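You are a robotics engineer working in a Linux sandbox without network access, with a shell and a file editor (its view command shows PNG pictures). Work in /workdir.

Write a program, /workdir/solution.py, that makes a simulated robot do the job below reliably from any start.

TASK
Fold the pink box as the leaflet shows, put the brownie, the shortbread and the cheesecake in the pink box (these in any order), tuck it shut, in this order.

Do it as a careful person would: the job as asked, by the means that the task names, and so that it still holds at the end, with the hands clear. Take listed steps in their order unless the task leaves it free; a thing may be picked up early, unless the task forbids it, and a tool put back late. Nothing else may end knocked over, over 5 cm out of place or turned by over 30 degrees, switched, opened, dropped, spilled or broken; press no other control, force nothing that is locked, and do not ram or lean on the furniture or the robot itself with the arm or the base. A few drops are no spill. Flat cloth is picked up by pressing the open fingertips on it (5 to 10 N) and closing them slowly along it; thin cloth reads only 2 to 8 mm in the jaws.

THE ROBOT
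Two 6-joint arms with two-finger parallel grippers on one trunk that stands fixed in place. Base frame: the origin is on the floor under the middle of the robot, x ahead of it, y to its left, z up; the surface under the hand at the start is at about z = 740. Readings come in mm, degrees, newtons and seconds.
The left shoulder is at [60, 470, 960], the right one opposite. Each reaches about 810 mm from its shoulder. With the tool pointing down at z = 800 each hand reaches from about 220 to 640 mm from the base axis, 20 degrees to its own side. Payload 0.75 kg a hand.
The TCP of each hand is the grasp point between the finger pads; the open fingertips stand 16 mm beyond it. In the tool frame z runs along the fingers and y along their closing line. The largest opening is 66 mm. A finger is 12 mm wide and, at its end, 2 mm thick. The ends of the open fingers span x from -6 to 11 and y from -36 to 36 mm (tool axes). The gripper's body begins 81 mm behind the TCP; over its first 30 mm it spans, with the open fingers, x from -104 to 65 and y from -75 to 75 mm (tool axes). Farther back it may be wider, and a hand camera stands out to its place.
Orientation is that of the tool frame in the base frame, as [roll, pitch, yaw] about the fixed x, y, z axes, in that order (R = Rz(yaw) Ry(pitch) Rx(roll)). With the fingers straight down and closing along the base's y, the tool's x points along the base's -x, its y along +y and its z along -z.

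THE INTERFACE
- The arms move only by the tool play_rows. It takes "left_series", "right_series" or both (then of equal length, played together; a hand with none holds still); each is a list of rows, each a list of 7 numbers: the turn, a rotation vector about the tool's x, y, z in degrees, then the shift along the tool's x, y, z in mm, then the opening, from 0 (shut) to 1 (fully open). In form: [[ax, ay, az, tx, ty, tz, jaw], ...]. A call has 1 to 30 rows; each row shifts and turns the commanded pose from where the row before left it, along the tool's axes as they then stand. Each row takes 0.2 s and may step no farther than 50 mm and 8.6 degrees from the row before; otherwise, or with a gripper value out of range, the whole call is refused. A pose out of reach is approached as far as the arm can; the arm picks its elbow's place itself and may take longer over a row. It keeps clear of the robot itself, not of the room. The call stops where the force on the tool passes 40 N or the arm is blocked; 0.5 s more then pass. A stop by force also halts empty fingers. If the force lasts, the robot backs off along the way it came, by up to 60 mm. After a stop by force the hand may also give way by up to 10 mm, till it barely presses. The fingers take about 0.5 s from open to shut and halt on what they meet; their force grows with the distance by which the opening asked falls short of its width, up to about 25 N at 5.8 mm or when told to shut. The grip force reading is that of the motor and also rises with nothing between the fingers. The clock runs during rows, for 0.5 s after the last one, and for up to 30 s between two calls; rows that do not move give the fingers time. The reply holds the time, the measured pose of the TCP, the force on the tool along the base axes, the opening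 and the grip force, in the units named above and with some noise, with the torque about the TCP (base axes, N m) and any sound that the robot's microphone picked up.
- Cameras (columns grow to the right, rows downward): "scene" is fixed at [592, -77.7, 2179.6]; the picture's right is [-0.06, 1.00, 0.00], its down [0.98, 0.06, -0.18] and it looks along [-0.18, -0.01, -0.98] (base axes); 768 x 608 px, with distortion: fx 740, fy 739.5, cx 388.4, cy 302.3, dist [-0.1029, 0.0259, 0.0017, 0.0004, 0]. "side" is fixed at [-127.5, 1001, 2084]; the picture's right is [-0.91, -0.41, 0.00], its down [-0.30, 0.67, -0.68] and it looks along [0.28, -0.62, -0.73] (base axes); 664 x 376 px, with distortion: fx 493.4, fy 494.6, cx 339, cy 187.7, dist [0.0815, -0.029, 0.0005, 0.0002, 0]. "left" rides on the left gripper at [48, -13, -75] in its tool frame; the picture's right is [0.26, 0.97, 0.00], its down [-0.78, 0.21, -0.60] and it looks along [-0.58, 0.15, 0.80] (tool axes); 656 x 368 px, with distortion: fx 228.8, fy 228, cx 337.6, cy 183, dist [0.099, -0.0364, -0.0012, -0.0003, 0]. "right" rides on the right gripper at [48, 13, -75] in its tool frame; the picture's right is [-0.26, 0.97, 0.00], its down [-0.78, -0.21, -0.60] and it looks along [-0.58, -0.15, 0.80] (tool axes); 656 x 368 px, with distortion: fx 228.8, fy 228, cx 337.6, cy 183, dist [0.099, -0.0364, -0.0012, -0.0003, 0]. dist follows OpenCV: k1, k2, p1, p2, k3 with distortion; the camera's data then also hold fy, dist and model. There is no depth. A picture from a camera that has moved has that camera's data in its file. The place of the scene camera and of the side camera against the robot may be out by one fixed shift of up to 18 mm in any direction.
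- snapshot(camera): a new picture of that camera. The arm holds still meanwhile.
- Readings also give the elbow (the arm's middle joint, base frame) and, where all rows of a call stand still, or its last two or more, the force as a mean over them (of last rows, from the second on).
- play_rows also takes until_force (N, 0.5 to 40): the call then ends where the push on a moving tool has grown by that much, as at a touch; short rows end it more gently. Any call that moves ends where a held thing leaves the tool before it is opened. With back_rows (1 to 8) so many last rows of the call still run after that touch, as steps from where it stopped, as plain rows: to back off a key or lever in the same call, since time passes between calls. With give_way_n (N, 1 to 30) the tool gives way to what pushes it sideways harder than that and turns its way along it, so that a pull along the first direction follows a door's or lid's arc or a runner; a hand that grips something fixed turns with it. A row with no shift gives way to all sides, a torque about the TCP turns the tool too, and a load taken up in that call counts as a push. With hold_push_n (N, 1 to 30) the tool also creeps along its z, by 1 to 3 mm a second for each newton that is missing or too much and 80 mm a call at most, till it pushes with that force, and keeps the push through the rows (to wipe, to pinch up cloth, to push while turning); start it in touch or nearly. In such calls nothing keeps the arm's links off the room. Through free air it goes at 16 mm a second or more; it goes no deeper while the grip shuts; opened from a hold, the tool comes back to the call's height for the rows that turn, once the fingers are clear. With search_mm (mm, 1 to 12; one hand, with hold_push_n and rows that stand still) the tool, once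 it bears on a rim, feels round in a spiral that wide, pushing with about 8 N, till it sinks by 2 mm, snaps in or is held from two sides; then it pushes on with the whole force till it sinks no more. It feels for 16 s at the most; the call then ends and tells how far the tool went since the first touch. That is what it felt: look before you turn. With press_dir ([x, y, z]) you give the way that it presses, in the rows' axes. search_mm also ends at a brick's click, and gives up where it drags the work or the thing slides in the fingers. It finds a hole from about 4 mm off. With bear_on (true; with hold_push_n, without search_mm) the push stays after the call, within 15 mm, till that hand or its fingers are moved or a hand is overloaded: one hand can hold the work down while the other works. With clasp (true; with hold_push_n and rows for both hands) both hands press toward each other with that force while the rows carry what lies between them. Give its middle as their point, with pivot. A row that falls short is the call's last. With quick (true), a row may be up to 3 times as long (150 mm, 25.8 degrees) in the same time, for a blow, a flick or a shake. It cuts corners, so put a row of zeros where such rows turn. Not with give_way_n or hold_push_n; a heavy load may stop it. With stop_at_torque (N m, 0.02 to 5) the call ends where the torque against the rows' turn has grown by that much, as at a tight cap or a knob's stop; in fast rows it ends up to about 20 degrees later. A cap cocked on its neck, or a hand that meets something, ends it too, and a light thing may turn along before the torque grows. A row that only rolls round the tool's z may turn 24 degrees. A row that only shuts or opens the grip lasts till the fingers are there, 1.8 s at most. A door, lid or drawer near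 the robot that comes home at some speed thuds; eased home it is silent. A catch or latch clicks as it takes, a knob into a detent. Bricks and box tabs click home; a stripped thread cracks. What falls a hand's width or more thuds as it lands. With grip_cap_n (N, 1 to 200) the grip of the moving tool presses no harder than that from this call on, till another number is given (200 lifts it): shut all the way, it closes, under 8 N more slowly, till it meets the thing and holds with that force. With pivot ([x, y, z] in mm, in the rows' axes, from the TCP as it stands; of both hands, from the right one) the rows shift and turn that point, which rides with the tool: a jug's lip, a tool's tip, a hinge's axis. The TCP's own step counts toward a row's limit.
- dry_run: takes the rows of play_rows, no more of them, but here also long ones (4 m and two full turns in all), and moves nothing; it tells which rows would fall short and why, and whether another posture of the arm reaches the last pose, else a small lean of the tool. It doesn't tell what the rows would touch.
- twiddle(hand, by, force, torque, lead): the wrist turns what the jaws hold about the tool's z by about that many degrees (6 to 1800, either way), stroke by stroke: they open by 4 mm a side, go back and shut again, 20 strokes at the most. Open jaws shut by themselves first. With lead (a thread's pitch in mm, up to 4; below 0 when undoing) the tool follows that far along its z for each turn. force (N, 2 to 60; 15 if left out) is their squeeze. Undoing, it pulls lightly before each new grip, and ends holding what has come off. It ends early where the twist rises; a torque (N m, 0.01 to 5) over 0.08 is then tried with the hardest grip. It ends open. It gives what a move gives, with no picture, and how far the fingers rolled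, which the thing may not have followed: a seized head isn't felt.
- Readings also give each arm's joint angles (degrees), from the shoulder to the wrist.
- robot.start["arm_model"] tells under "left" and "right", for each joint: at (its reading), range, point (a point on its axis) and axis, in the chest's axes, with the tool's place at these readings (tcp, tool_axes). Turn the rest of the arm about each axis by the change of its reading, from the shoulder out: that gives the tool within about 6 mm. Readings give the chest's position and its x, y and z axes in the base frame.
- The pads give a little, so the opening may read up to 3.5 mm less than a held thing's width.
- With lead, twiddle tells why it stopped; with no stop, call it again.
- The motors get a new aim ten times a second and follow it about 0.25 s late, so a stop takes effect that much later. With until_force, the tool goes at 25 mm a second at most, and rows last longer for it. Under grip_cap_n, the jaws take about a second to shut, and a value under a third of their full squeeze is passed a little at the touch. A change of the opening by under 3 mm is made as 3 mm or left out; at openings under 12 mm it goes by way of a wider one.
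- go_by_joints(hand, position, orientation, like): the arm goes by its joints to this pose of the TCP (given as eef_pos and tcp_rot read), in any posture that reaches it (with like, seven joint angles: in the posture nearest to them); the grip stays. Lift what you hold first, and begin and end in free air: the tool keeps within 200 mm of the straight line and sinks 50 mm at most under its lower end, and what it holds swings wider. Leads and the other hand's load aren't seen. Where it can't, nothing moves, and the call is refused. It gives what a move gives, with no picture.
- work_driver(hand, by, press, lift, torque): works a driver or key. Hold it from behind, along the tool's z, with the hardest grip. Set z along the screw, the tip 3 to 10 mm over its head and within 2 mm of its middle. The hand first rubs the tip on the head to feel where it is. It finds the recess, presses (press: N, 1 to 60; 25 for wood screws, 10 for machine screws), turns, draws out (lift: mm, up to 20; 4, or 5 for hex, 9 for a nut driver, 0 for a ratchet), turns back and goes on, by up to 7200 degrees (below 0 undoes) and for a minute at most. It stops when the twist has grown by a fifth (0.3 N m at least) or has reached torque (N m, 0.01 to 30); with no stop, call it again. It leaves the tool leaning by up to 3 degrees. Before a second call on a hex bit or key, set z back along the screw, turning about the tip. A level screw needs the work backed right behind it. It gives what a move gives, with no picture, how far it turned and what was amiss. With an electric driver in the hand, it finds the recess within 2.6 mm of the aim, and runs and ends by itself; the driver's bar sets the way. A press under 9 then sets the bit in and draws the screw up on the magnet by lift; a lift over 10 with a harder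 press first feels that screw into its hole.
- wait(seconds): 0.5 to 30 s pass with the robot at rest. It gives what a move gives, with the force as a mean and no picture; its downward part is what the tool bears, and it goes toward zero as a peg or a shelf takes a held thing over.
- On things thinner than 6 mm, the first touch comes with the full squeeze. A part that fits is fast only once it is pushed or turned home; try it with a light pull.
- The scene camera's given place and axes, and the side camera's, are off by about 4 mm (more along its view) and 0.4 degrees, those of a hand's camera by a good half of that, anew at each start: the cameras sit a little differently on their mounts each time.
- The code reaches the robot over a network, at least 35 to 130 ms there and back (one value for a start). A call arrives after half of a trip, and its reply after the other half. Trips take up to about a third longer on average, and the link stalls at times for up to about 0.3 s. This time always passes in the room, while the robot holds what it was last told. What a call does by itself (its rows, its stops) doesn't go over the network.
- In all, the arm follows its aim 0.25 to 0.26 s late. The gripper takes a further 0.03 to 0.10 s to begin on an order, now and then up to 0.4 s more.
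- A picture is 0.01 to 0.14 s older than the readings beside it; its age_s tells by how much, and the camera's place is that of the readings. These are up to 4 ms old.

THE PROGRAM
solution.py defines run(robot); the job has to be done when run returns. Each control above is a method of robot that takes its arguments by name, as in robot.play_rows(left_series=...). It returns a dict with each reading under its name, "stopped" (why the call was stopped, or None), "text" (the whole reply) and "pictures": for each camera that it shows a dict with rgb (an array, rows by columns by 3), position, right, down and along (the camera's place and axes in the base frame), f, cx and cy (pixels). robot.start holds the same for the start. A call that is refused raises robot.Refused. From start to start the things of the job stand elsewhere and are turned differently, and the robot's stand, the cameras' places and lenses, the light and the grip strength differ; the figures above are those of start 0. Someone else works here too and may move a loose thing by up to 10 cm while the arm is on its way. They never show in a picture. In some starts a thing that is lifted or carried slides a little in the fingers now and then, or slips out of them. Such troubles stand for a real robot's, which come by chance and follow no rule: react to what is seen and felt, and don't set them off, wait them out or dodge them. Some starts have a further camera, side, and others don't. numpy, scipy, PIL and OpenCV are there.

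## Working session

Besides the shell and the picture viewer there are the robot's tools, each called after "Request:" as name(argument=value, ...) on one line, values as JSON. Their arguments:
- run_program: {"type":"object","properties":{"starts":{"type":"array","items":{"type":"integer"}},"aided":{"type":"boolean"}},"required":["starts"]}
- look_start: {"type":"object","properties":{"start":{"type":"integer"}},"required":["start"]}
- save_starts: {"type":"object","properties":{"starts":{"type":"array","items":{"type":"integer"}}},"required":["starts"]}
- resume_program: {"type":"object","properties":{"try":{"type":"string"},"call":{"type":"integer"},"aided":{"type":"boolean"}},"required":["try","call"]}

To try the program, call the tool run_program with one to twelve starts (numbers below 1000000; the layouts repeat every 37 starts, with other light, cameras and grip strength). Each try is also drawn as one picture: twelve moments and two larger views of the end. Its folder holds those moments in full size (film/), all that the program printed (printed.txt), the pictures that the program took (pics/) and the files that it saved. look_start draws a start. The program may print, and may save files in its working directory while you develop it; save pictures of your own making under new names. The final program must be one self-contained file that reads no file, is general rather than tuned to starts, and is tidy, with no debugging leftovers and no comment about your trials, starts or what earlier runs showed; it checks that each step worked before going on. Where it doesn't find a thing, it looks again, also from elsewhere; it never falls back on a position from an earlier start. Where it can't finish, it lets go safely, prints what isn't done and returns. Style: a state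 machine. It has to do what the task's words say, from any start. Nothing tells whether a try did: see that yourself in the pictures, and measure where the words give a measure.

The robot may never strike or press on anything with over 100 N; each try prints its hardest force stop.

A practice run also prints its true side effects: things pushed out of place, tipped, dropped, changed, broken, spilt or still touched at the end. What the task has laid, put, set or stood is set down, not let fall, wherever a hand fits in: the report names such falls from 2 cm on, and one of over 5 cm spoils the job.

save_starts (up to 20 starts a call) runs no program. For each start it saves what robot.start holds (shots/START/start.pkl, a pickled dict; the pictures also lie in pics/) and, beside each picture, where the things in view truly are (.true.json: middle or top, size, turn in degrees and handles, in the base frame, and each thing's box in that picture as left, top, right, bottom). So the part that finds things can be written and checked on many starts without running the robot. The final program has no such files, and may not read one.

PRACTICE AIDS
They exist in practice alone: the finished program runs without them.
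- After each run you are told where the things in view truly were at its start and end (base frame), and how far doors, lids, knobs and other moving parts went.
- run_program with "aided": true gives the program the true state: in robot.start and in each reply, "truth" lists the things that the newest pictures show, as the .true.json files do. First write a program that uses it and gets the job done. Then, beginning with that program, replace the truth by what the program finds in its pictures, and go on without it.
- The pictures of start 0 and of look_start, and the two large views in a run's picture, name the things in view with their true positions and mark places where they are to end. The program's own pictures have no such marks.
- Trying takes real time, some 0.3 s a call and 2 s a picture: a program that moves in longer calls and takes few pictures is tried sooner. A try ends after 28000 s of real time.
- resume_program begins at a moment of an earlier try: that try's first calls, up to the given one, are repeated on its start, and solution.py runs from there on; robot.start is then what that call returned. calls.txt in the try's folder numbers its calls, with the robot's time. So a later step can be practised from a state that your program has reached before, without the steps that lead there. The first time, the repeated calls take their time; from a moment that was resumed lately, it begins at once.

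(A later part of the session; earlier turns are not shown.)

```bash
cd /workdir/dev; cat xf.py
```

```text
TN = {'far side':'LS','near side':'RS','front':'FW','rim':'WT','inner':'IW','back':'BW','lid':'LID','flap':'FL','far wing':'LW','near wing':'RW','far front ear':'lf','far back ear':'lb','near front ear':'rf','near back ear':'rb'}
def tang(name): return ang(TN[name]) or 0.
def tbox():
    t = [t for t in rb.truth if t['name'] == 'pink box'][0]
    return frame([*t['centre'][:2], 740], Rz(t['yaw']-90))
def lift_off(*arms, up=80):
    g.move({a: [a.goal, shifted(a.goal, [0, 0, 10])] for a in arms}, step=7)
    g.move({a: [shifted(a.goal, [0, 0, up])] for a in arms})
class Crease:
    def __init__(s, name, along, ls, beta, w=None, roll=8):
        p = PANELS[name]; s.name = name; s.n = -p.out; s.w = w or ((p.outline-p.pivot[:2])@p.out[:2]).max()
        s.h = p.pivot*[1, 1, 0]+along*np.array([abs(s.n[1]), abs(s.n[0]), 0]); s.ls = ls; s.beta = beta; s.roll = roll
        s.looks = heading(s.n)-90*ls
    def pose(s, d, z, jaw=1.): return B @ hand(s.h-s.n*d+Z*z, s.looks, s.beta, s.roll*s.ls, -s.ls*33*jaw)
    def force(s, a, rad, tan): return B[:3, :3] @ (s.n*(rad*cos(a)+tan*sin(a))+Z*(-rad*sin(a)+tan*cos(a)))
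    def edge(s, a, rad=5., tan=2.): return (s.pose(s.w*cos(a), s.w*sin(a)), 1, s.force(a, rad, tan))
    def arc(s, a, r, tan=3.5, jaw=1.): return (s.pose(r*cos(a)+1.5*sin(a), 1.5+r*sin(a), jaw), jaw, s.force(a, 0, tan))
    def at(s, arm):
        p = apply(inv(B)@arm.pose, [np.interp(s.beta, (-4, 4), CHISEL), -s.ls*arm.width/2, 0])-s.h
        return np.array([-p@s.n, p[2]])
def retruth(pic=True):
    global B
    if pic: g.picture("scene")
    if type(rb._r).__name__ == "M" and "B" in globals(): return
    T = {t['name']: t for t in rb.truth}; t = T['pink box']; c = np.array(t['centre'][:2], float); a = t['yaw']-90
    if 'pink box lid' in T and abs(T['pink box lid'].get('now', 0)) < 2 and abs(T.get('pink box back wall', {}).get('now', 0)) < 2: a = a+wrap(heading(c-T['pink box lid']['centre'][:2])-a)/2
    B = frame([c[0]+1.5, c[1]-.5, 740], Rz(a))
def std(x, y): return frame([x, y, 740], Rz(90))
def planar(T): return frame([T[0, 3], T[1, 3], 740], Rz(heading(T[:, 0])))
def hold(H, uv, looks, lean, to=None, force=22, z=3, jaw=1., up=70):
    global B
    h0 = hand([*uv, z], looks, lean); T = lambda h, B_: shifted(B_@h0, [0, 0, h]); tip = np.r_[CHISEL[1], 0, 0]
    g.travel({H: [(T(up, B), jaw), T(12, B)]})
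    g.move({H: [T(1, B), (T(0, B), jaw, (0, 0, -9))]}, step=4)
    def flat(): return frame(np.r_[apply(H.pose, tip)[:2], 740], Rz(heading(H.pose[:, 1])))
    rel = inv(flat())@B; aim = B
    if to is not None:
        aim = to
        for k in range(3):
            d = apply(to, [*uv, 0])-apply(B, [*uv, 0]); f = 4*d/max(norm(d), 10)-9*Z
            g.move({H: [(H.goal, jaw, f), (T(0, aim), jaw, f)]}, step=12, turn=2); B = flat()@rel
            e = untwist(inv(B)@to); print('  drag left', e[[0, 1, 5]], angles(rb.truth).split('|')[1], B[:2, 3])
            if norm(e[:2]) < 5 and abs(e[5]) < 1.5: break
            aim = to@inv(B)@aim
    g.move({H: [(T(0, B), jaw, (0, 0, -force))]}, step=4); B = flat()@rel
def prise(A, name, along, ls, beta, top=30, cap=12, press=25, bias=6., w=None, turn=4, inside=9, wait=0, soft=None):
    c = Crease(name, along, ls, beta, w); span = min(62, c.w+inside); j = span/66
    def P(roll, out=0., z=0.): return B @ hand(c.h-c.n*(c.w+out)+Z*z, c.looks, beta, roll*ls, -ls*span/2)
    def Q(roll, z=0.): return B @ hand(c.h+c.n*(span-c.w+3)+Z*(3+z), c.looks, beta, roll*ls, ls*span/2)
    g.travel({A: [(P(6, 8, 70), j), P(6, 8, 12)]})
    g.move({A: [P(6, 8, 1), (P(6, 8), j, (0, 0, -3)), (P(6, -3), j, c.force(0, 3, -3)), (Q(3.3), j, c.force(0, 3, -6)), (Q(3.3), j, c.force(0, 3, -press))]}, step=4)
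    f = c.force(0, bias, -press)
    g.move({A: [(Q(3.3), 0, f)]*3+[(Q(r), 0, f) for r in np.arange(3, -1, -.25)]}, step=50, grip_cap_n=cap); w0 = A.width
    if soft: g.move({A: [(Q(-10), max(0, w0-10)/66, f)]}, turn=turn)
    for t in np.arange(top, 15, -8)[::-1]:
        g.move({A: [(Q(-t), max(0, w0-10)/66, f)]}, turn=turn, grip_cap_n=soft or cap); print('%d: w %.1f %s F %s' % (t, A.width, (tang('rim'), tang(name)), (B[:3, :3].T@A.force).round()), end='; ')
    if wait: g.take(rb.wait(seconds=wait))
    print(name, 'prise w', w0, A.width, g.reply[A.name+'_gripper_force'], 'ang', tang(name), 'F', B[:3, :3].T@A.force)
    g.move({A: [(Q(-top), None, (0, 0, -6)), (Q(-top), 1, (0, 0, -3)), (Q(-top), 1, (0, 0, -3)), (Q(-top, 6), 1), Q(-top/2, 50)]}, step=12); rep('prised')
def push_over(A, name, along, ls, beta, top, a0=10., roll=10, pre=7., wait=10, log=True):
    c = Crease(name, along, ls, beta, roll=roll); w = c.w; phi = roll+6; r = w-13
    g.travel({A: [(c.pose(w+7, 70), 1.), c.pose(w+7, 12)]})
    g.move({A: [c.pose(w+7, 1), (c.pose(w-2, 1), 1, c.force(0, pre, 0))]}, step=4); print(' in', c.at(A), tang(name), end='; ')
    def pt(a):
        j = np.interp(a, (25, 60), (1, .5))
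        if a >= 90-phi: return c.arc(a, r, 4.5, j)
        m = min((w*sin(a)-1)/cos(phi), 13)
        return (c.pose(w*cos(a)-m*sin(phi)+1, w*sin(a)-m*cos(phi), j), j, c.force(a, np.interp(a, (20, 60), (pre, 2)), 3.2))
    way = [pt(a) for a in np.arange(a0+4, top+1, 4)]
    for part in ((way[:4], way[4:9], way[9:16], way[16:]) if log else (way,)):
        g.move({A: part}, step=10); print(c.at(A), tang(name), end='; ')
    g.take(rb.wait(seconds=wait)); print(' held', tang(name))
    g.move({A: [c.arc(a, r, 0, .5) for a in range(int(top)-10, 60, -10)]+[c.pose(18, 70, .5)]}, step=14); rep('rest')
def swing(a, T, A=None):
    q0, q1 = a.ik(a.goal if A is None else A), a.ik(T); n = int(abs(q1-q0).max()/6)+1
    return [a.fk(q0+(q1-q0)*t) for t in np.arange(1, n+1)/n]
def home(*arms):
    g.travel({a: swing(a, tool([330, -250*a.side, 900], 0)) for a in arms})
def on_panel(p, down, flip, beta=0.):
    """Fingertips at p of the flat blank, pointing along `down`, closing across the card."""
    z = Rz(beta)@np.r_[down, 0.]; y = flip*Z
    return frame(np.r_[p, 1.5], np.stack([np.cross(y, z), y, z], 1))@frame((-4, 0, 0))
def ear(A, name, top=138, r=36, depth=22, wait=10):
    t = PANELS[name].out[0]; sd = -1 if 'far' in name else 1; side = PANELS[name].parent; wall = tang(side) or 85.; a0 = tang(name)
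    def P(a, flip, up=0.): return B@unfolded({side: wall, name: a})[name]@on_panel((t*(93.2+r), sd*(141-depth+up)), (0, -sd), *flip)
    room = {f: min(A.room(P(a, f, up)) for a in (a0, 45, 90, top) for up in (0, 70))-abs(f[1])/10 for f in [(k, b) for k in (1, -1) for b in (-16, -8, 0, 8, 16)]}; f = max(room, key=room.get); print('#', name, f, room[f])
    say = lambda: print('%s %s yaw %.1f w %.1f' % (tang(name), tang(side), heading(tbox()[:, 0]), A.width), end='; ')
    g.travel({A: [(T, .45) for T in swing(A, P(a0, f, 70))]+[P(a0, f, 30)]})
    g.move({A: [P(a0, f), (P(a0, f), 0)]}, step=10, rest=2, grip_cap_n=200); say()
    for lo, hi in ((a0, top+1),):
        g.move({A: [P(a, f) for a in np.arange(lo, hi, 6)]}, step=12)
    [g.take(rb.wait(seconds=min(wait, 30))) for _ in range(max(1, wait//30))]; say(); rest = .62*top-4
    g.move({A: [P(a, f) for a in np.arange(top-7, rest, -7)]+[P(rest, f), (P(rest, f), .35), P(rest, f), P(rest, f, 35), P(rest, f, 70)]}, step=14); rep('rest')
def scoop(*a, **k):
    global B
    scoop_(*a, **k)
    if k.get('to') is not None: B = k['to']
def scoop_(A, name, along, ls, beta, a0, rho=15, top=135, wait=10, span=44, lag=0., deep=24, to=None, fw=None, flat=None):
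    c = Crease(name, along, ls, beta); w = c.w if name != 'inner' else 48.9; phi = 90-rho; mv = [0]
    E = lambda a: np.array([cos(a), sin(a)])
    def edge(a):
        if fw is None: return w*E(a)+(0, 1.5)
        f = np.interp(a, (a0, top-lag), fw) if not mv[0] else fw[1]*np.interp(a, (0, top-lag, 170), (0, 1, 0)); return 51.1*E(f)+6.7*E((a+f)/2)+w*E(a)+(-57.8, 1.5)
    Bt = lambda a: between(B, B if to is None else to, max(mv[0], np.clip((a-phi)/(top-phi-15), 0, 1)))
    def H(p, a, y=0., B_=None): return (B if B_ is None else B_) @ hand(c.h-c.n*p[0]+Z*p[1], c.looks, beta, (90-a)*ls, -ls*y)
    def O(d, z, g_): return (H((d, z), phi, g_/2), g_/66)
    e = edge(a0)+1.5*E(a0-90); depth = min(deep, (e[1]-min(2.5, e[1]/3))/sin(phi)); d0, z0 = e-depth*E(phi)+(0, .5)
    def G(a, dz=0.): return H(edge(a-lag)-depth*E(a)+(0, dz), a, 0, Bt(a))
    say = lambda t: print(t, 'w', A.width, 'a', tang(name) if fw is None else [tang(n) for n in ('front', 'rim', 'inner')], end='; ')
    dn = (0, 0, -1.5*(z0 < 1)); out = e[0]+12
    g.travel({A: [(T, span/66) for T in swing(A, O(out, e[1]+35, span)[0])]+[O(out, 12+z0, span)]})
    g.move({A: [O(out, z0+.5, span), O(out-2, z0, span)+(dn,), O(d0-4, z0, span)+(dn,)]}, step=4); say('in')
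    g.move({A: [O(d0-4, z0, g_) for g_ in np.arange(span-4, 19, -4)]}, step=10, grip_cap_n=200)
    P0 = A.goal
    g.move({A: [(between(P0, G(phi), t), max(0, 20*(1-1.5*t))/66) for t in np.arange(.125, 1.01, .125)]}, step=10, rest=2); say('shut')
    g.move({A: [G(a) for a in np.arange(phi, top, 5)]+[G(top)]}, step=10); say('top'); mv[0] = 1
    if flat:
        Be = Bt(top); f1 = min(top, 133-.9*(flat-152)); g1 = max(12.5, 3+depth*sin(flat-f1))
        def Pz(a, f, g_, push=0.): return (H(edge(a)-depth*E(a)+1.5*E(a-90), f, g_/2, Be), g_/66, (0, 0, -push))
        g.move({A: [(Pz(top+4, top, 3)[0], 0, (0, 0, -6)), (Pz(top+8, top, 12.5)[0], 12.5/66, (0, 0, -6))]}, step=12, rest=2); say('open')
        g.move({A: [Pz(top+8+(flat-top-8)*t, top+(f1-top)*t, 12.5+(g1-12.5)*t, 6) for t in np.arange(0, 1.01, .125)]}, step=10); say('flat')
        g.take(rb.wait(seconds=wait)); say('held'); rest = .62*flat-4
        g.move({A: [(G(a), g1/66) for a in np.r_[np.arange(top, rest, -7), rest]]+[(G(rest), .4), G(rest), G(rest, 30), G(rest, 50)]}, step=14); rep('rest'); return
    g.take(rb.wait(seconds=wait)); say('held')
    rest = .62*(top-lag)-4+lag-(8 if fw else 0)
    g.move({A: [G(a) for a in np.arange(top-7, rest, -7)]+[G(rest), (G(rest), .4), G(rest), G(rest, 30), G(rest, 50)]}, step=14); rep('rest')
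def carry(A, name, along, ls, beta, to, a=None, deep=24):
    global B
    c = Crease(name, along, ls, beta); a = a or tang(name) or 82; r = c.w-deep
    def G(r): return B @ hand(c.h-c.n*r*cos(a)+Z*(1.5+r*sin(a)), c.looks, beta, (90-a)*ls)
    g.travel({A: [(G(r+70), .45), G(r)]})
    g.move({A: [(G(r), 0)]}, rest=2, grip_cap_n=200); w = A.width; B = to
    g.move({A: [G(r)]}, step=16, turn=3); g.settle(A)
    g.move({A: [(G(r), .4), G(r), G(r+40), G(r+70)]}, step=14); print('carried w', w, end=' ')
def fold(A, name, pr, sc, goal=78, to=None):
    if pr: prise(A, name, *pr); look(A)
    for k in range(3):
        a = tang(name) or 10
        if a > goal: break
        lag = np.interp(a, (8, 14, 25), (25, 15, 0))
        scoop(A, name, *sc, a, rho=np.interp(a, (45, 75), (15, 5)), top=140, lag=lag, wait=10 if a > 40 else 2, to=to); look(A)
def look(A): home(A); retruth()
E2 = lambda a: np.array([cos(a), sin(a)])
def sect(p, roll, y=0., v=68., beta=0., ls=-1):
    """Hand across the front; p = (u, z) of the finger that is y toward +u from the middle; roll > 0 leans the hand's top toward +u."""
    return B @ hand([p[0], v, p[1]], 180-90*ls, beta, roll*ls, -ls*y)
def fsay(t, A): print(t, where(A, (4, 0, 0))[[0, 2]], 'w', A.width, 'F', (B[:3, :3].T@A.force).round(), [tang(n) for n in ('front', 'rim', 'inner', 'near side', 'near front ear', 'far front ear')], angles(rb.truth).split('|')[1], end=';\n')
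def lift_front(A, top=50, beta=8, depth=22, abs_top=102):
    f0, t0 = tang('front'), tang('rim')+tang('inner')
    def G(f, a, up=0.): return sect(np.array([96.6, 1.5])+57.8*E2(f)+(48.9-depth+up)*E2(a), 90-a, beta=beta)
    g.travel({A: [(T, .45) for T in swing(A, G(f0, f0+t0, 60))]+[G(f0, f0+t0, 25)]})
    g.move({A: [G(f0, f0+t0), (G(f0, f0+t0), 0)]}, step=10, rest=2, grip_cap_n=200); fsay('grip', A)
    aa = lambda f: np.interp(f, (f0, top), (f0+t0, abs_top))
    g.move({A: [(G(f, aa(f)), 0, F(-3*sin(f), 0, 3*cos(f))) for f in np.arange(f0, top+1, 5)]}, step=10); fsay('lifted', A)
    g.take(rb.wait(seconds=4)); fr = .62*top-8
    g.move({A: [G(fr, fr+t0), (G(fr, fr+t0), .4), G(fr, fr+t0), G(fr, fr+t0, 45)]}, step=10); fsay('rest', A)
def lock_front(A, beta=10, rho=38):
    f0 = tang('front') or 20
    def Bp(f, r=46): return np.array([96.6, 1.5])+r*E2(f)+1.5*E2(f-90)
    def S(b, roll, g_, f=None): return (sect(b, roll, g_/2, beta=beta), g_/66, f)
    out = np.array([96.6+58*cos(f0)+12, max(1, 58*sin(f0)-16)])
    g.travel({A: [S(out+(15, 15), rho, 66)]})
    g.move({A: [S(out+(6, 0), rho, 66), S(Bp(f0-8), rho, 66)]}, step=8); fsay('under', A)
    for lo, hi in ((f0-3, 92),):
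        g.move({A: [S(Bp(f), rho, 66, F(-3*sin(f), 0, 3*cos(f))) for f in np.arange(lo, hi, 4)]}, step=8); fsay('up', A)
    def both(a, b, f=None):
        d = np.array(b, float)-a; return S(b, heading([d[0], -d[1]]), norm(d), f)
    g.move({A: [both((64, 78), (97.5, 48), F(-3, 0, 0))]*3}, step=8); fsay('over', A)
    g.move({A: [both((62, 58), (97.5, 44), F(-3, 0, -3))]}, step=5, turn=3); fsay('level', A)
    g.move({A: [both((64, 40), (98, 38), F(-2, 0, -6))]}, step=4, turn=3); fsay('down', A)
    g.move({A: [both((72, 28), (98.5, 28), F(-1, 0, -6))]}, step=2); fsay('down', A)
    g.move({A: [(sect((93.5, 26), 0, beta=beta), 0, F(0, 0, -2))]}, step=3, rest=6); fsay('shut', A)
def press_rim(A, H, beta=10):
    P = lambda z: B@hand([88, -70, z], 32, 40)
    g.move({H: [H.goal, shifted(H.goal, [0, 0, 10]), shifted(H.goal, [0, 0, 80]), (P(85), 0), P(68)]}); fsay('above', A)
    g.move({H: [P(58), (P(54), 0, (0, 0, -10))]}, step=3, rest=3); fsay('press', H); fsay('', A)
    g.move({H: [(P(52), 0, (0, 0, -22))]}, step=3, rest=8); fsay('press', H); fsay('', A)
    g.move({A: [(A.goal, 0)]}, rest=6, grip_cap_n=6); fsay('light', A)
    g.take(rb.wait(seconds=4)); fsay('held', H)
    g.move({A: [(A.goal, .4), A.goal]}, rest=3); fsay('open', A)
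    g.move({H: [P(56), P(64), P(100)]}, step=8); fsay('off', H)
    g.move({A: [sect((93.5, 90), 0, beta=beta)]}, step=10); fsay('free', A)
def raise_front(A, beta=2, rho=40, top=112, v=55.):
    w0, i0 = tang('rim'), tang('inner'); phi = 90-rho
    def on(f, w, i, r): return np.array([96.6, 1.5])+51.1*E2(f)+6.7*E2(f+w)+r*E2(f+w+i)+1.5*E2(f+w+i-90)
    def S(b, f=None): return (sect(b, rho, 33, v=v, beta=beta), 1., f)
    def tip(f):
        k = np.interp(f, (0, 10), (0, 5)); w, i = w0+k, i0+k; a = f+w+i
        if a < phi: e = on(f, w, i, 50); return e-min(14, (e[1]-.5)/sin(phi))*E2(phi)
        return on(f, w, i, np.interp(a, (phi, 90+w+i), (36, 16)))
    T = lambda a, n: F(-n*sin(a), 0, n*cos(a))
    e = on(0, w0, i0, 52)
    g.travel({A: [(P, 1.) for P in swing(A, S((e[0]+8, 60))[0])]+[S((e[0]+8, 15))]})
    g.move({A: [S((e[0]+8, 1)), S((e[0]+4, .5), (0, 0, -1.5)), S(tip(0)+(-2, 0), (0, 0, -1))]}, step=4); fsay('under', A)
    for lo, hi in ((3, 30), (30, 60), (60, 91)):
        g.move({A: [S(tip(f), T(f+w0+i0, 2)) for f in np.arange(lo, hi, 3)]}, step=8); fsay('up', A)
    for lo, hi in ((w0+10, 60), (60, top-i0)):
        g.move({A: [S(on(90, w, i0+3, 16), T(90+w+i0, 5)+F(-2*sin(w), 0, 0)) for w in np.arange(lo, hi, 5)]}, step=8, rest=2); fsay('over', A)
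    g.take(rb.wait(seconds=8)); fsay('held', A)
    g.move({A: [S(on(90, 60, i0, 16)), S(on(70, 50, i0, 16)), S(on(45, 50, i0, 16)+(8, 0))]}, step=8); fsay('back', A)

def bsect(p, roll, y=0., v=0., beta=0., ls=1):
    """Hand across the lid; p = (u, z) of the finger that is y toward -u from the middle; roll > 0 leans the hand's top toward -u."""
    return B @ hand([p[0], v, p[1]], -90*ls, beta, roll*ls, -ls*y)
def EB(a): return np.array([-cos(a), sin(a)])
def lidpt(b, l, r): return np.array([-96.6, 1.5])+51.1*EB(b)+r*EB(b+l)+1.5*EB(b+l-90)
def bsay(t, A): print(t, where(A, (4, 0, 0))[[0, 2]], 'w', A.width, 'F', (B[:3, :3].T@A.force).round(), [tang(n) for n in ('back', 'lid', 'flap', 'near wing', 'far wing', 'near back ear', 'far back ear')], angles(rb.truth).split('|')[1], end=';\n')
def grip_front(A, v=0., beta=10):
    g.travel({A: [(T, .5) for T in swing(A, sect((93.3, 100), 0, v=v, beta=beta))]+[sect((93.3, 65), 0, v=v, beta=beta)]})
    g.move({A: [sect((93.3, 30), 0, v=v, beta=beta), (sect((93.3, 30), 0, v=v, beta=beta), 0)]}, step=10, rest=3, grip_cap_n=200)
def lift_lid(A, top=42, beta=-8):
    fl = tang('flap')
    def G(b, r=21): return bsect(lidpt(b, 0, 183.3)-1.5*EB(b-90)+r*EB(b+fl), 90-b-fl, beta=beta)
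    g.travel({A: [(T, .45) for T in swing(A, G(0, 90))]+[G(0, 55)]})
    g.move({A: [G(0), (G(0), 0)]}, step=10, rest=2, grip_cap_n=200); bsay('grip', A)
    g.move({A: [G(b) for b in np.arange(0, top+1, 3)]}, step=14); bsay('lifted', A)
    g.take(rb.wait(seconds=6))
    g.move({A: [G(b) for b in np.arange(top, 14, -4)]+[(G(15), .5), G(15), G(15, 90)]}, step=14); bsay('rest', A)
def push_lid(A, b0, l0=0., beta=-8, rho=45, top=92):
    phi = 90-rho
    def tip(b): return lidpt(b, l0, 183.3)-20*EB(max(phi, b+l0))
    S = lambda p: (bsect(p, rho, 33, beta=beta), 1.)
    p0 = tip(b0); p0[1] = max(p0[1], 4)
    g.travel({A: [shifted(A.goal, [0, 0, 60])]}); g.travel({A: [(T, 1.) for T in swing(A, S(p0+(-24, 70))[0])]+[S(p0+(-24, 0))]})
    g.move({A: [S(p0)]}, step=10); bsay('under', A)
    for lo, hi in ((b0, 55), (55, top+1)):
        g.move({A: [S(tip(b)) for b in np.arange(lo, hi, 3)]}, step=14); bsay('up', A)
    return tip, S
def tback():
    T = {t['name']: t for t in rb.truth}
    if 'pink box back wall' in T: return T['pink box back wall']['now']
    if 'pink box lid' in T:
        p = np.array(T['pink box lid']['pivot'])-T['pink box']['centre']; return round(float(np.degrees(np.arcsin(np.clip(p[2]/51.1, -1, 1)))))
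def bsay(t, A): print(t, where(A, (4, 0, 0))[[0, 2]], 'w', A.width, 'F', (B[:3, :3].T@A.force).round(), tback(), [tang(n) for n in ('lid', 'flap', 'near wing', 'far wing', 'near back ear', 'far back ear')], angles(rb.truth).split('|')[1], end=';\n')
def raise_back(A, H, top=58, beta=-8, lean=10, jaw=.9):
    fl = tang('flap')
    def G(b, r=21): return bsect(lidpt(b, 0, 183.3)-1.5*EB(b-90)+r*EB(b+fl), 90-b-fl, beta=beta)
    P = lambda u, z: B@hand([u, 0, z], 180, lean)
    g.travel({A: [(T, .45) for T in swing(A, G(0, 90))]+[G(0, 55)], H: [(T, jaw) for T in swing(H, P(-145, 90))]})
    g.move({A: [G(0), (G(0), 0)]}, step=10, rest=2, grip_cap_n=200); bsay('grip', A)
    g.move({H: [P(-145, 9), P(-92, 9), P(-92, 4), (P(-92, 3), jaw, (0, 0, -15))]}, step=8, rest=2); bsay('ears', H)
    for lo, hi in ((0, 30), (30, top+1)):
        g.move({A: [(G(b), 0, F(-2*cos(b)+sin(b), 0, 2*sin(b)+cos(b))) for b in np.arange(lo, hi, 3)]}, step=14); bsay('lifted', A)
    g.take(rb.wait(seconds=10)); bsay('held', A)
    g.move({H: [H.goal, P(-92, 10), P(-84, 55), P(-60, 100)]}, step=10); bsay('out', H)
    r = .62*top-4
    g.move({A: [G(b) for b in np.arange(top, r, -4)]+[(G(r), .5), G(r), G(r, 90)]}, step=14); bsay('rest', A)
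def raise_back(A, H, top=66, tilt=28, lean=10, jaw=.9):
    w = tang('near wing')
    def G(b, up=0., f=None): return B@unfolded({'back': b, 'near wing': w})['near wing']@on_panel((-250, 108+up), (0, -1), f or flip, tilt)
    room = {f: min(A.room(G(b, 0, f)) for b in (0, 30, top)) for f in (1, -1)}; flip = -1; print('#', room, (inv(B)@G(0))[:3, 2])
    P = lambda u, z: B@hand([u, 0, z], 180, lean)
    g.travel({A: [(T, .45) for T in swing(A, G(0, 80))]+[G(0, 40)], H: [(T, jaw) for T in swing(H, P(-145, 90))]})
    g.move({A: [G(0), (G(0), 0)]}, step=10, rest=2, grip_cap_n=200); bsay('grip', A)
    g.move({H: [P(-145, 9), P(-92, 9), P(-92, 4), (P(-92, 3), jaw, (0, 0, -15))]}, step=8, rest=2); bsay('ears', H)
    for lo, hi in ((0, 30), (30, top+1)):
        g.move({A: [(G(b), 0, F(-2*cos(b)+sin(b), 0, 2*sin(b)+cos(b))) for b in np.arange(lo, hi, 3)]}, step=14); bsay('lifted', A)
    g.take(rb.wait(seconds=10)); bsay('held', A)
    g.move({H: [H.goal, P(-92, 10), P(-84, 55), P(-40, 80)]}, step=10); bsay('out', H)
    r = .62*top-4
    g.move({A: [G(b) for b in np.arange(top, r, -4)]+[(G(r), .5), G(r), G(r, 60)]}, step=14); bsay('rest', A)
def raise_back(A, H, top=45, tilt=25, lean=10, jaw=.9):
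    w = tang('near wing')
    def G(b, up=0., f=-1): return B@unfolded({'back': b, 'near wing': w})['near wing']@on_panel((-250, 108+up), (0, -1), f, tilt)
    P = lambda u, z: B@hand([u, 0, z], 180, lean)
    g.travel({A: [(T, .45) for T in swing(A, G(0, 80))]+[G(0, 40)], H: [(T, jaw) for T in swing(H, P(-145, 90))]})
    g.move({A: [G(0), (G(0), 0)]}, step=10, rest=2, grip_cap_n=200); bsay('grip', A)
    g.move({H: [P(-145, 9), P(-90, 9), P(-90, 4), (P(-90, 3), jaw, (0, 0, -15))]}, step=8, rest=2); bsay('ears', H)
    g.move({A: [(G(b), 0, F(-2*cos(b)+sin(b), 0, 2*sin(b)+cos(b))) for b in np.arange(0, top+1, 3)]}, step=14); bsay('lifted', A)
    g.take(rb.wait(seconds=8)); r = 14
    g.move({A: [G(b) for b in np.arange(top, r, -4)]+[(G(r), .5), G(r), G(r, 80)]}, step=14); g.picture('scene'); bsay('rest', A)
    tip, S = push_lid(A, tback()+tang('lid'), top=76)
    g.take(rb.wait(seconds=10)); bsay('held', A)
    g.move({A: [S(tip(b)) for b in np.arange(72, 24, -4)]+[S(tip(24)+(-35, 0))]}, step=14)
    g.move({H: [H.goal, P(-90, 10), P(-84, 55), P(-40, 90)]}, step=10); g.picture('scene'); bsay('out', A)
    grip_front(H)
    tip, S = push_lid(A, tback()+tang('lid'), top=98)
    g.take(rb.wait(seconds=10)); bsay('held', A)
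    g.move({A: [S(tip(b)) for b in np.arange(94, 36, -4)]+[S(tip(36)+(-35, 0))]}, step=14)
    g.move({H: [(H.goal, .5), H.goal, H.goal, shifted(H.goal, [0, 0, 70])]}, step=14); g.picture('scene'); bsay('free', A)
def tcake(name): return [t for t in rb.truth if t['name'] == name][0]
def load(A, name, uv, cap=4.5):
    t = tcake(name); c = np.r_[t['centre'][:2], 744.]; out = heading(c-A.shoulder); w = t['size'][1]
    yaw = out+wrap(t['yaw']-out, 90 if name == 'brownie' else 180)
    T = lambda z: tool(c+z*Z, yaw)@frame((-4, 0, 0))
    g.travel({A: [(P, 1.) for P in swing(A, T(80))]+[T(35)]}); g.settle(A)
    g.move({A: [T(0)]}, step=10); g.move({A: [(T(0), (w-7)/66)]}, rest=6, grip_cap_n=cap); print(name, 'w', A.width, g.reply[A.name+'_gripper_force'], end='; ')
    D = lambda z: B@tool([*uv, 7+z], 270)@frame((-4, 0, 0))
    g.move({A: [T(20), T(90)]+swing(A, D(90), T(90))+[D(25)]}, step=20); print('w', A.width, end='; ')
    g.move({A: [D(1), (D(0), None, (0, 0, -1))]}, step=6); j = (A.width+8)/66
    g.move({A: [(D(0), j), D(0), D(0), D(20), D(90)]}, step=12); g.picture('scene'); print(apply(inv(B), tcake(name)['centre']))
def raise_back(A, top=42, tilt=22):
    w = tang('near wing')
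    def G(b, up=0., f=-1): return B@unfolded({'back': b, 'near wing': w})['near wing']@on_panel((-250, 108+up), (0, -1), f, tilt)
    g.travel({A: [(T, .45) for T in swing(A, G(0, 80))]+[G(0, 40)]})
    g.move({A: [G(0), (G(0), 0)]}, step=10, rest=2, grip_cap_n=200); bsay('grip', A)
    g.move({A: [(G(b), 0, F(-2*cos(b)+sin(b), 0, 2*sin(b)+cos(b))) for b in np.arange(0, top+1, 3)]}, step=14); bsay('lifted', A)
    g.take(rb.wait(seconds=8)); r = 14
    g.move({A: [G(b) for b in np.arange(top, r, -4)]+[(G(r), .5), G(r), G(r, 80)]}, step=14); g.picture('scene'); bsay('rest', A)
    tip, S = push_lid(A, tback()+tang('lid'), top=96)
    g.take(rb.wait(seconds=10)); bsay('held', A)
    g.move({A: [S(tip(b)) for b in np.arange(92, 36, -4)]+[S(tip(36)+(-35, 0))]}, step=14); g.picture('scene'); bsay('rest', A)
def let_go(A): g.move({A: [(A.goal, .5), A.goal, A.goal, shifted(A.goal, [0, 0, 70])]}, step=14)
def shut_pose(b, l, beta=-8, r=160, f=None):
    j = np.interp(l, (0, 30), (1, 0))
    return (bsect(lidpt(b, l, r), np.interp(l, (10, 80), (45, 40)), 33*j, beta=beta), j, f)
def csay(t, A): g.picture('scene'); bsay(t, A)
def horn(p, g_, f=None, v=0., beta=10): return (sect(p, 46, -g_/2, v=v, beta=beta), g_/66, f)
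def straddle(A):
    g.travel({A: [(T, .6) for T in swing(A, horn((78, 110), 40)[0])]+[horn((78, 62), 40)]}); g.settle(A)
    g.move({A: [horn((78, 48), 40), horn((83, 47), 23, F(0, 0, -1.5))]}, step=4, rest=2); bsay('horn', A)
def stick(b, l, rho=46, beta=-8, back=(0, 0), f=None, deep=25):
    p = lidpt(b, l, 183.3)-deep*EB(max(116-rho, b+l))+back
    return (bsect(p, rho, -2, beta=beta), 0., f)
def crush(A, name, along, ls, beta, end=18, D=49, press=12, wait=10):
    c = Crease(name, along, ls, beta)
    def Q(roll, g_, z=0., f=0.): return (B @ hand(c.h+c.n*D+Z*(3+z), c.looks, beta, -roll*ls, ls*g_/2), g_/66, (0, 0, -f))
    say = lambda t: print(t, 'w', A.width, 'a', tang(name), 'F', (B[:3, :3].T@A.force).round(), end='; ')
    g.travel({A: [(T, 1.) for T in swing(A, Q(3, 66, 85)[0])]+[Q(3, 66, 14)]})
    g.move({A: [Q(3, 66, 1), Q(3, 66, 0, press)]}, step=4, grip_cap_n=200); say('pin')
    way = [Q(r, g_, 0, press) for r, g_ in ((12, 65), (20, 62), (26, 57), (30, 48), (30, 40), (30, 32), (30, 25), (30, end))]
    g.move({A: way}, turn=3, rest=3); say('down')
    g.take(rb.wait(seconds=wait)); say('held')
    g.move({A: way[-2:1:-1]+[Q(20, 66, 0, press), Q(12, 66), Q(12, 66, 10), Q(12, 66, 70)]}, step=12); rep('crushed')
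```

```bash
cd /workdir/dev; for f in f15 f16 f17 f18 f19 mock opt coll mont e3; do echo "#### $f"; cat $f.py; done
```

```text
#### f15
def run(robot):
    global B
    begin(robot, '060_start23/ck_e.pkl')
    try:
        retruth(); grip_front(L, v=-40)
        for w in (10, 30, 120):
            ear(R, 'near back ear', top=150, wait=w); look(R)
        g.take(rb.wait(seconds=30)); rep('30')
        g.take(rb.wait(seconds=30)); rep('60')
    finally: rb.dump()
#### f16
def let_go(A): g.move({A: [(A.goal, .5), A.goal, A.goal, shifted(A.goal, [0, 0, 70])]}, step=14)
def run(robot):
    global B
    begin(robot, '060_start23/ck_e.pkl')
    try:
        retruth()
        for n, v in (('near', -45), ('far', 25)):
            grip_front(L, v=v); ear(R, n+' back ear', top=154, r=44, depth=18); look(R); let_go(L)
        grip_front(L); checkpoint('e', rb, g, B)
        raise_back(R)
        B = std(370, 50); g.move({L: [sect((93.3, 30), 0, v=0, beta=10)]}, step=14)
        let_go(L); home(L); retruth(); bsay('free', R)
        checkpoint('l', rb, g, B)
        load(L, 'cheesecake', (-42, -38), 3); load(L, 'shortbread', (-42, 38), 3); load(L, 'brownie', (23, 0), 3)
        home(L); retruth(); bsay('loaded', R)
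        checkpoint('k', rb, g, B)
    finally: rb.dump()
#### f17
def run(robot):
    global B
    begin(robot, '069_start23/ck_k.pkl')
    try:
        retruth(); straddle(L); b0 = tback()+tang('lid')
        g.travel({R: [shifted(R.goal, [0, -30, 0])]}); g.travel({R: [(T, 0.) for T in swing(R, stick(b0, 0, back=(-30, 0))[0])]})
        g.move({R: [stick(b, 0) for b in np.arange(b0-2, 89, 3)]}, step=12); csay('up', R)
        for lo, hi in ((0, 25), (25, 40), (40, 50), (50, 60), (60, 68), (68, 74), (74, 80)):
            g.move({R: [stick(88, l, rho=np.interp(l, (40, 80), (46, 40))) for l in np.arange(lo, hi+1, 2)]}, step=10); csay('l %d' % hi, R)
            if hi in (25, 60): checkpoint('m%d' % hi, rb, g, B)
        checkpoint('n', rb, g, B)
    finally: rb.dump()
#### f18
def run(robot):
    global B
    begin(robot, '065_start23/ck_e.pkl')
    try:
        retruth()
        crush(R, 'near wing', -245, -1, 0, 22); look(R)
        crush(R, 'far wing', -245, 1, 0, 22); look(R)
        crush(R, 'flap', 0, 1, 0, 15); look(R); rep('done')
        checkpoint('e', rb, g, B)
        raise_back(R)
        B = std(370, 50); g.move({L: [sect((93.3, 30), 0, v=0, beta=10)]}, step=14)
        let_go(L); home(L); retruth(); bsay('free', R)
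        checkpoint('l', rb, g, B)
        load(L, 'cheesecake', (-42, -36), 4); load(L, 'shortbread', (-42, 36), 4); load(L, 'brownie', (23, 0), 4)
        home(L); retruth(); bsay('loaded', R)
        checkpoint('k', rb, g, B)
    finally: rb.dump()
#### f19
def run(robot):
    global B
    begin(robot, '070_start23/ck_n.pkl')
    try:
        g.picture('scene')
        g.move({R: [stick(88, l, rho=40) for l in (81, 82, 83)]}, step=10); csay('l 83', R)
        g.move({L: [horn((85, 49), 28), horn((100, 66), 30), horn((130, 90), 30)]}, step=6); csay('L out', R)
        for l in (87, 90, 92):
            g.move({R: [stick(88, l, rho=40, f=(0, 0, -4*(l > 88)-6*(l > 90)))]}, step=3, rest=3); csay('l %d' % l, R)
        g.take(rb.wait(seconds=10)); csay('held', R)
        checkpoint('p', rb, g, B)
        g.move({R: [stick(88, 88, rho=40), stick(88, 80, rho=40), stick(88, 70, rho=40)]}, step=6); csay('off', R)
        g.take(rb.wait(seconds=20)); csay('later', R)
        home(L); home(R); csay('home', R)
    finally: rb.dump()
#### mock
"""Kinematic stand-in: runs solution.py with arms that follow exactly, to catch unreachable poses and slips of the pen."""
import sys,pickle,runpy,io,contextlib,os,re
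import numpy as np
from scipy.spatial.transform import Rotation as Ro
src=open('/workdir/solution.py').read(); ck=re.findall(r"begin\(robot, '([^']*)'",src)
S=re.findall(r'start(\d+)',ck[-1])[0]; st=pickle.load(open(f'/workdir/shots/{S}/start.pkl','rb'))
import json
truth=pickle.load(open('/workdir/runs/'+ck[-1],'rb')).get('truth') or json.load(open(f'/workdir/shots/{S}/pics/000_scene.true.json'))['things']
class M:
    Refused=RuntimeError
    def __init__(s):
        s.T={}; s.w={}; s.t=0
        d=pickle.load(open('/workdir/runs/'+ck[-1],'rb'))
        for h in ('left','right'):
            T=d['arms'][h]['aim'].copy(); T[:3,3]-=16*T[:3,2]; s.T[h]=T; s.w[h]=d['arms'][h]['jaw']*66
        s.start=dict(st); s.start.update(s.rd())
    def rd(s):
        r=dict(stopped=None,text='',time_s=s.t,truth=truth,pictures=st['pictures'])
        for h in s.T: r.update({h+'_eef_pos':s.T[h][:3,3].tolist(),h+'_tcp_rot':Ro.from_matrix(s.T[h][:3,:3]).as_euler('xyz',degrees=True).tolist(),h+'_grip_width':s.w[h],h+'_force':[0,0,0],h+'_ft_torque':[0,0,0],h+'_joint angles':[0]*7,h+'_gripper_force':0})
        return r
    def play_rows(s,**k):
        for h in s.T:
            for r in k.get(h+'_series',[]):
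                D=np.eye(4); D[:3,:3]=Ro.from_rotvec(np.radians(r[:3])).as_matrix(); D[:3,3]=r[3:6]; s.T[h]=s.T[h]@D; s.w[h]=66*r[6]
        return s.rd()
    def snapshot(s,camera): return s.rd()
    def wait(s,seconds): return s.rd()
os.chdir('/tmp'); f=io.StringIO()
try:
    with contextlib.redirect_stdout(f): runpy.run_path('/workdir/solution.py')['run'](M())
    print('mock ok')
finally:
    out=f.getvalue().split('\n'); print('\n'.join(l for l in out if '-v' in sys.argv or 'reach' in l or l.startswith('#')))
#### opt
for f in ('base','box','coll'): exec(open(f'/workdir/dev/{f}.py').read())
L,R=Arm('left'),Arm('right')
# signed distance to the gripper as boxes (tool frame, origin at the fingertips)
BOXES=[((-30,35),(-80,80),(-118,-90)),((35,65),(-30,30),(-115,-84)),((-104,-30),(-25,25),(-150,-100)),((-35,35),(-35,35),(-250,-116))]
def sd_box(P,b):
    b=np.array(b,float); q=abs(P-b.mean(1))-(b[:,1]-b[:,0])/2
    return norm(np.maximum(q,0),axis=1)+np.minimum(q.max(1),0)
def sd_body(T,P):
    P=apply(inv(T),P); return np.min([sd_box(P,b) for b in BOXES],0)
def sd_fing(T,jaw,P):
    P=apply(inv(T),P); z=-P[:,2]; f=lambda *v: np.interp(z,(0,45,65,88),v); y=abs(P[:,1])-33*jaw
    q=np.stack([np.maximum(f(-2,-20,-28,-20)-P[:,0],P[:,0]-f(10.3,21,26,20)),np.maximum(f(0,4,2,0)-y,y-f(2,24,28,25)),np.maximum(-z,z-90)],1)
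    return norm(np.maximum(q,0),axis=1)+np.minimum(q.max(1),0)
def sd(T,jaw,P): return np.minimum(sd_body(T,P),sd_fing(T,jaw,P))
BODYS=np.vstack([_box(*b,16) for b in BOXES]); FS=FING[::5]
def small(T,jaw): F=FS+[0,33*jaw,0]; return apply(T,np.vstack([BODYS,F,F*[1,-1,1]]))
def boxpts(B,ang,skip=()):
    P=unfolded(ang); C=np.vstack([apply(B@P[n],PP[n][::2]) for n in PP if n not in skip]+[[[0,0,2000.]]]); return C[C[:,2]>747]
def plat(C): return sd_box(C,((-200,180),(-700,700),(600,832))).min()
def minimize(f,lo,hi,N=900,seed=0,restarts=3):
    rng=np.random.default_rng(seed); lo,hi=np.array(lo,float),np.array(hi,float); out=[]
    for r in range(restarts):
        bx,bs=None,1e18
        for i in range(N//restarts):
            t=i/(N/restarts)
            x=(rng.uniform(lo,hi) if t<.25 else np.clip(bx+(hi-lo)*rng.normal(size=len(lo))*(rng.random(len(lo))<.6)*.2*(1.08-t),lo,hi)).round()
            s,m=f(x)
            if s<bs: bs,bx,bm=s,x,m
        out.append((bs,bx,bm))
    return min(out,key=lambda o:o[0])
def pen(m,want=25): return sum(max(0,want-v)**2 for v in m.values())
def show(m): return {k:int(v) for k,v in m.items() if v<25}
def holder(B,H,u,v,yaw,lean,z=3):
    hl=round(heading((apply(B,[u,v,0])-H.shoulder)@B[:3,:3])+yaw); return B@hand([u,v,z],hl,lean),hl
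def both(B,H,TH,F,steps,skipF=(),hjaw=1.):
    """steps: (pose, jaw, angles)"""
    m={'roomH':min(H.room(TH),H.room(shifted(TH,[0,0,50])))*3,'roomF':min(F.room(T) for T,_,_ in steps)*3}
    if min(m.values())<0: return m
    CH=small(TH,hjaw); m['Htab']=apply(TH,BODYS)[:,2].min()-740; m['Hplat']=plat(CH); m['edge']=apply(TH,[[10,33*hjaw,0],[10,-33*hjaw,0]])[:,0].min()-305
    for T,j,A in steps:
        C=small(T,j); P=boxpts(B,A); P2=boxpts(B,A,skipF)
        for k,v in (('hh',sd(TH,hjaw,C).min()),('plat',plat(C)),('leaf',leaflet(C)+8),('Hbox',sd(TH,hjaw,P).min()+8),('Fbox',min(sd_body(T,P).min(),sd_fing(T,j,P2).min()+5)+8),('Ftab',apply(T,BODYS)[:,2].min()-740)): m[k]=min(m.get(k,99),v)
    return m
#### coll
from scipy.spatial import cKDTree
def _box(x, y, z, d=7):
    ax = [np.linspace(a, b, max(2, int((b-a)/d)+2)) for a, b in (x, y, z)]
    G = np.stack(np.meshgrid(*ax, indexing='ij'), -1); m = np.zeros(G.shape[:3], bool)
    m[[0, -1]] = m[:, [0, -1]] = m[:, :, [0, -1]] = True
    return G[m]
BODY = np.vstack([_box((-30, 35), (-80, 80), (-118, -90)), _box((35, 65), (-30, 30), (-115, -84)), _box((-104, -30), (-25, 25), (-150, -100)), _box((-35, 35), (-35, 35), (-250, -116), 10)])
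def _finger():
    P = []
    for z in np.arange(0, 89, 5.):
        f = lambda *v: np.interp(z, (0, 45, 65, 88), v)
        P.append(_box((f(-2, -20, -28, -20), f(10.3, 21, 26, 20)), (f(0, 4, 2, 0), f(2, 24, 28, 25)), (-z, -z)))
    return np.unique(np.vstack(P), axis=0)
FING = _finger()
def fingers(jaw): F = FING+[0, 33*jaw, 0]; return np.vstack([F, F*[1, -1, 1]])
def cloud(T, jaw): return apply(T, np.vstack([BODY, fingers(jaw)]))
def _pp():
    out = {}
    for n, p in PANELS.items():
        lo, hi = p.outline.min(0), p.outline.max(0)
        G = np.stack(np.meshgrid(*[np.linspace(a, b, int((b-a)/6)+2) for a, b in zip(lo, hi)]), -1).reshape(-1, 2)
        G = G[[cv2.pointPolygonTest(p.outline.astype(np.float32), tuple(map(float, q)), True) > -.5 for q in G]]
        out[n] = np.c_[G, np.full(len(G), 1.5)]
    return out
PP = _pp()
def box_cloud(B, ang, skip=()):
    P = unfolded(ang); C = np.vstack([apply(B@P[n], PP[n]) for n in PP if n not in skip]+[[[0, 0, 2000.]]])
    return C[C[:, 2] > 746]
def gap(A, Bc): return cKDTree(A).query(Bc, distance_upper_bound=60)[0].min().clip(0, 60)
def platform(C): return np.hypot(np.maximum(C[:, 0]-180, 0), np.maximum(C[:, 2]-832, 0)).min()
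def leaflet(C, x0=578): return (x0+(C[:, 2]-740)*.6-C[:, 0]).min()*.85
#### mont
import sys,glob
from PIL import Image, ImageDraw
def mont(files,out,cols=2,scale=1.0,crop=None):
    ims=[Image.open(f).convert('RGB') for f in files]
    if crop: ims=[i.crop(crop) for i in ims]
    ims=[i.resize((int(i.width*scale),int(i.height*scale)),Image.LANCZOS) for i in ims]
    w=max(i.width for i in ims);h=max(i.height for i in ims)
    W=Image.new('RGB',(w*cols,h*((len(ims)+cols-1)//cols)))
    for k,(i,f) in enumerate(zip(ims,files)):
        ImageDraw.Draw(i).text((3,3),f.split('/')[-1],fill=(255,255,0))
        W.paste(i,(w*(k%cols),h*(k//cols)))
    W.save(out)
if __name__=='__main__':
    mont(sys.argv[4:],sys.argv[1],int(sys.argv[2]),float(sys.argv[3]))
#### e3
def run(robot):
    robot = Spy(robot); g = Rig(robot); robot.rig = g; L, R = g.left, g.right
    B = true_box(robot.truth); c = B[:3, 3]
    views = []
    for arm, other in ((R, L), (L, R)):
        g.move({other: [(tool([330, 330*-other.side, 960], 0), 1.)]})
        out = heading(c-arm.shoulder)
        for yaw, lh, lean, r, z in ((-70, 180, 10, 0, 130), (0, 180, 30, 0, 150), (70, 180, 10, 0, 130), (70, 0, 25, 40, 60), (0, 0, 25, 20, 70), (-70, 0, 25, 40, 60), (-20, 90, 25, -30, 70), (20, -90, 25, -30, 70)):
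            T = tool(c+Rz(out)@[r-30, 0, z], out+yaw, out+lh, lean)
            while arm.room(T) < 4: T = shifted(T, Rz(out)@[-10, 0, 0])
            g.travel({arm: [T]})
            e0 = (arm.goal-arm.pose)[:3, 3]; eq = arm.ik(arm.goal)-arm.q
            pic = g.picture(arm.name)
            Tc, n, m, H = flat_fit(pic, inv(arm.pose@arm.mount)@B)
            print(n, round(m, 2), end='; ')
            if n > 100 and m < .3: views.append((arm, arm.q, Tc, H))
        g.move({arm: [shifted(arm.goal, [0, 0, 80])]})
    B = calibrate(g, views, B); print(B[:3, 3], heading(B[:, 0]))
    g.travel({L: [(tool([330, 250, 900], 0), 0.)], R: [(tool([330, -250, 900], 0), 0.)]})
    checkpoint('cal', robot, g, B)
    robot.dump()
```

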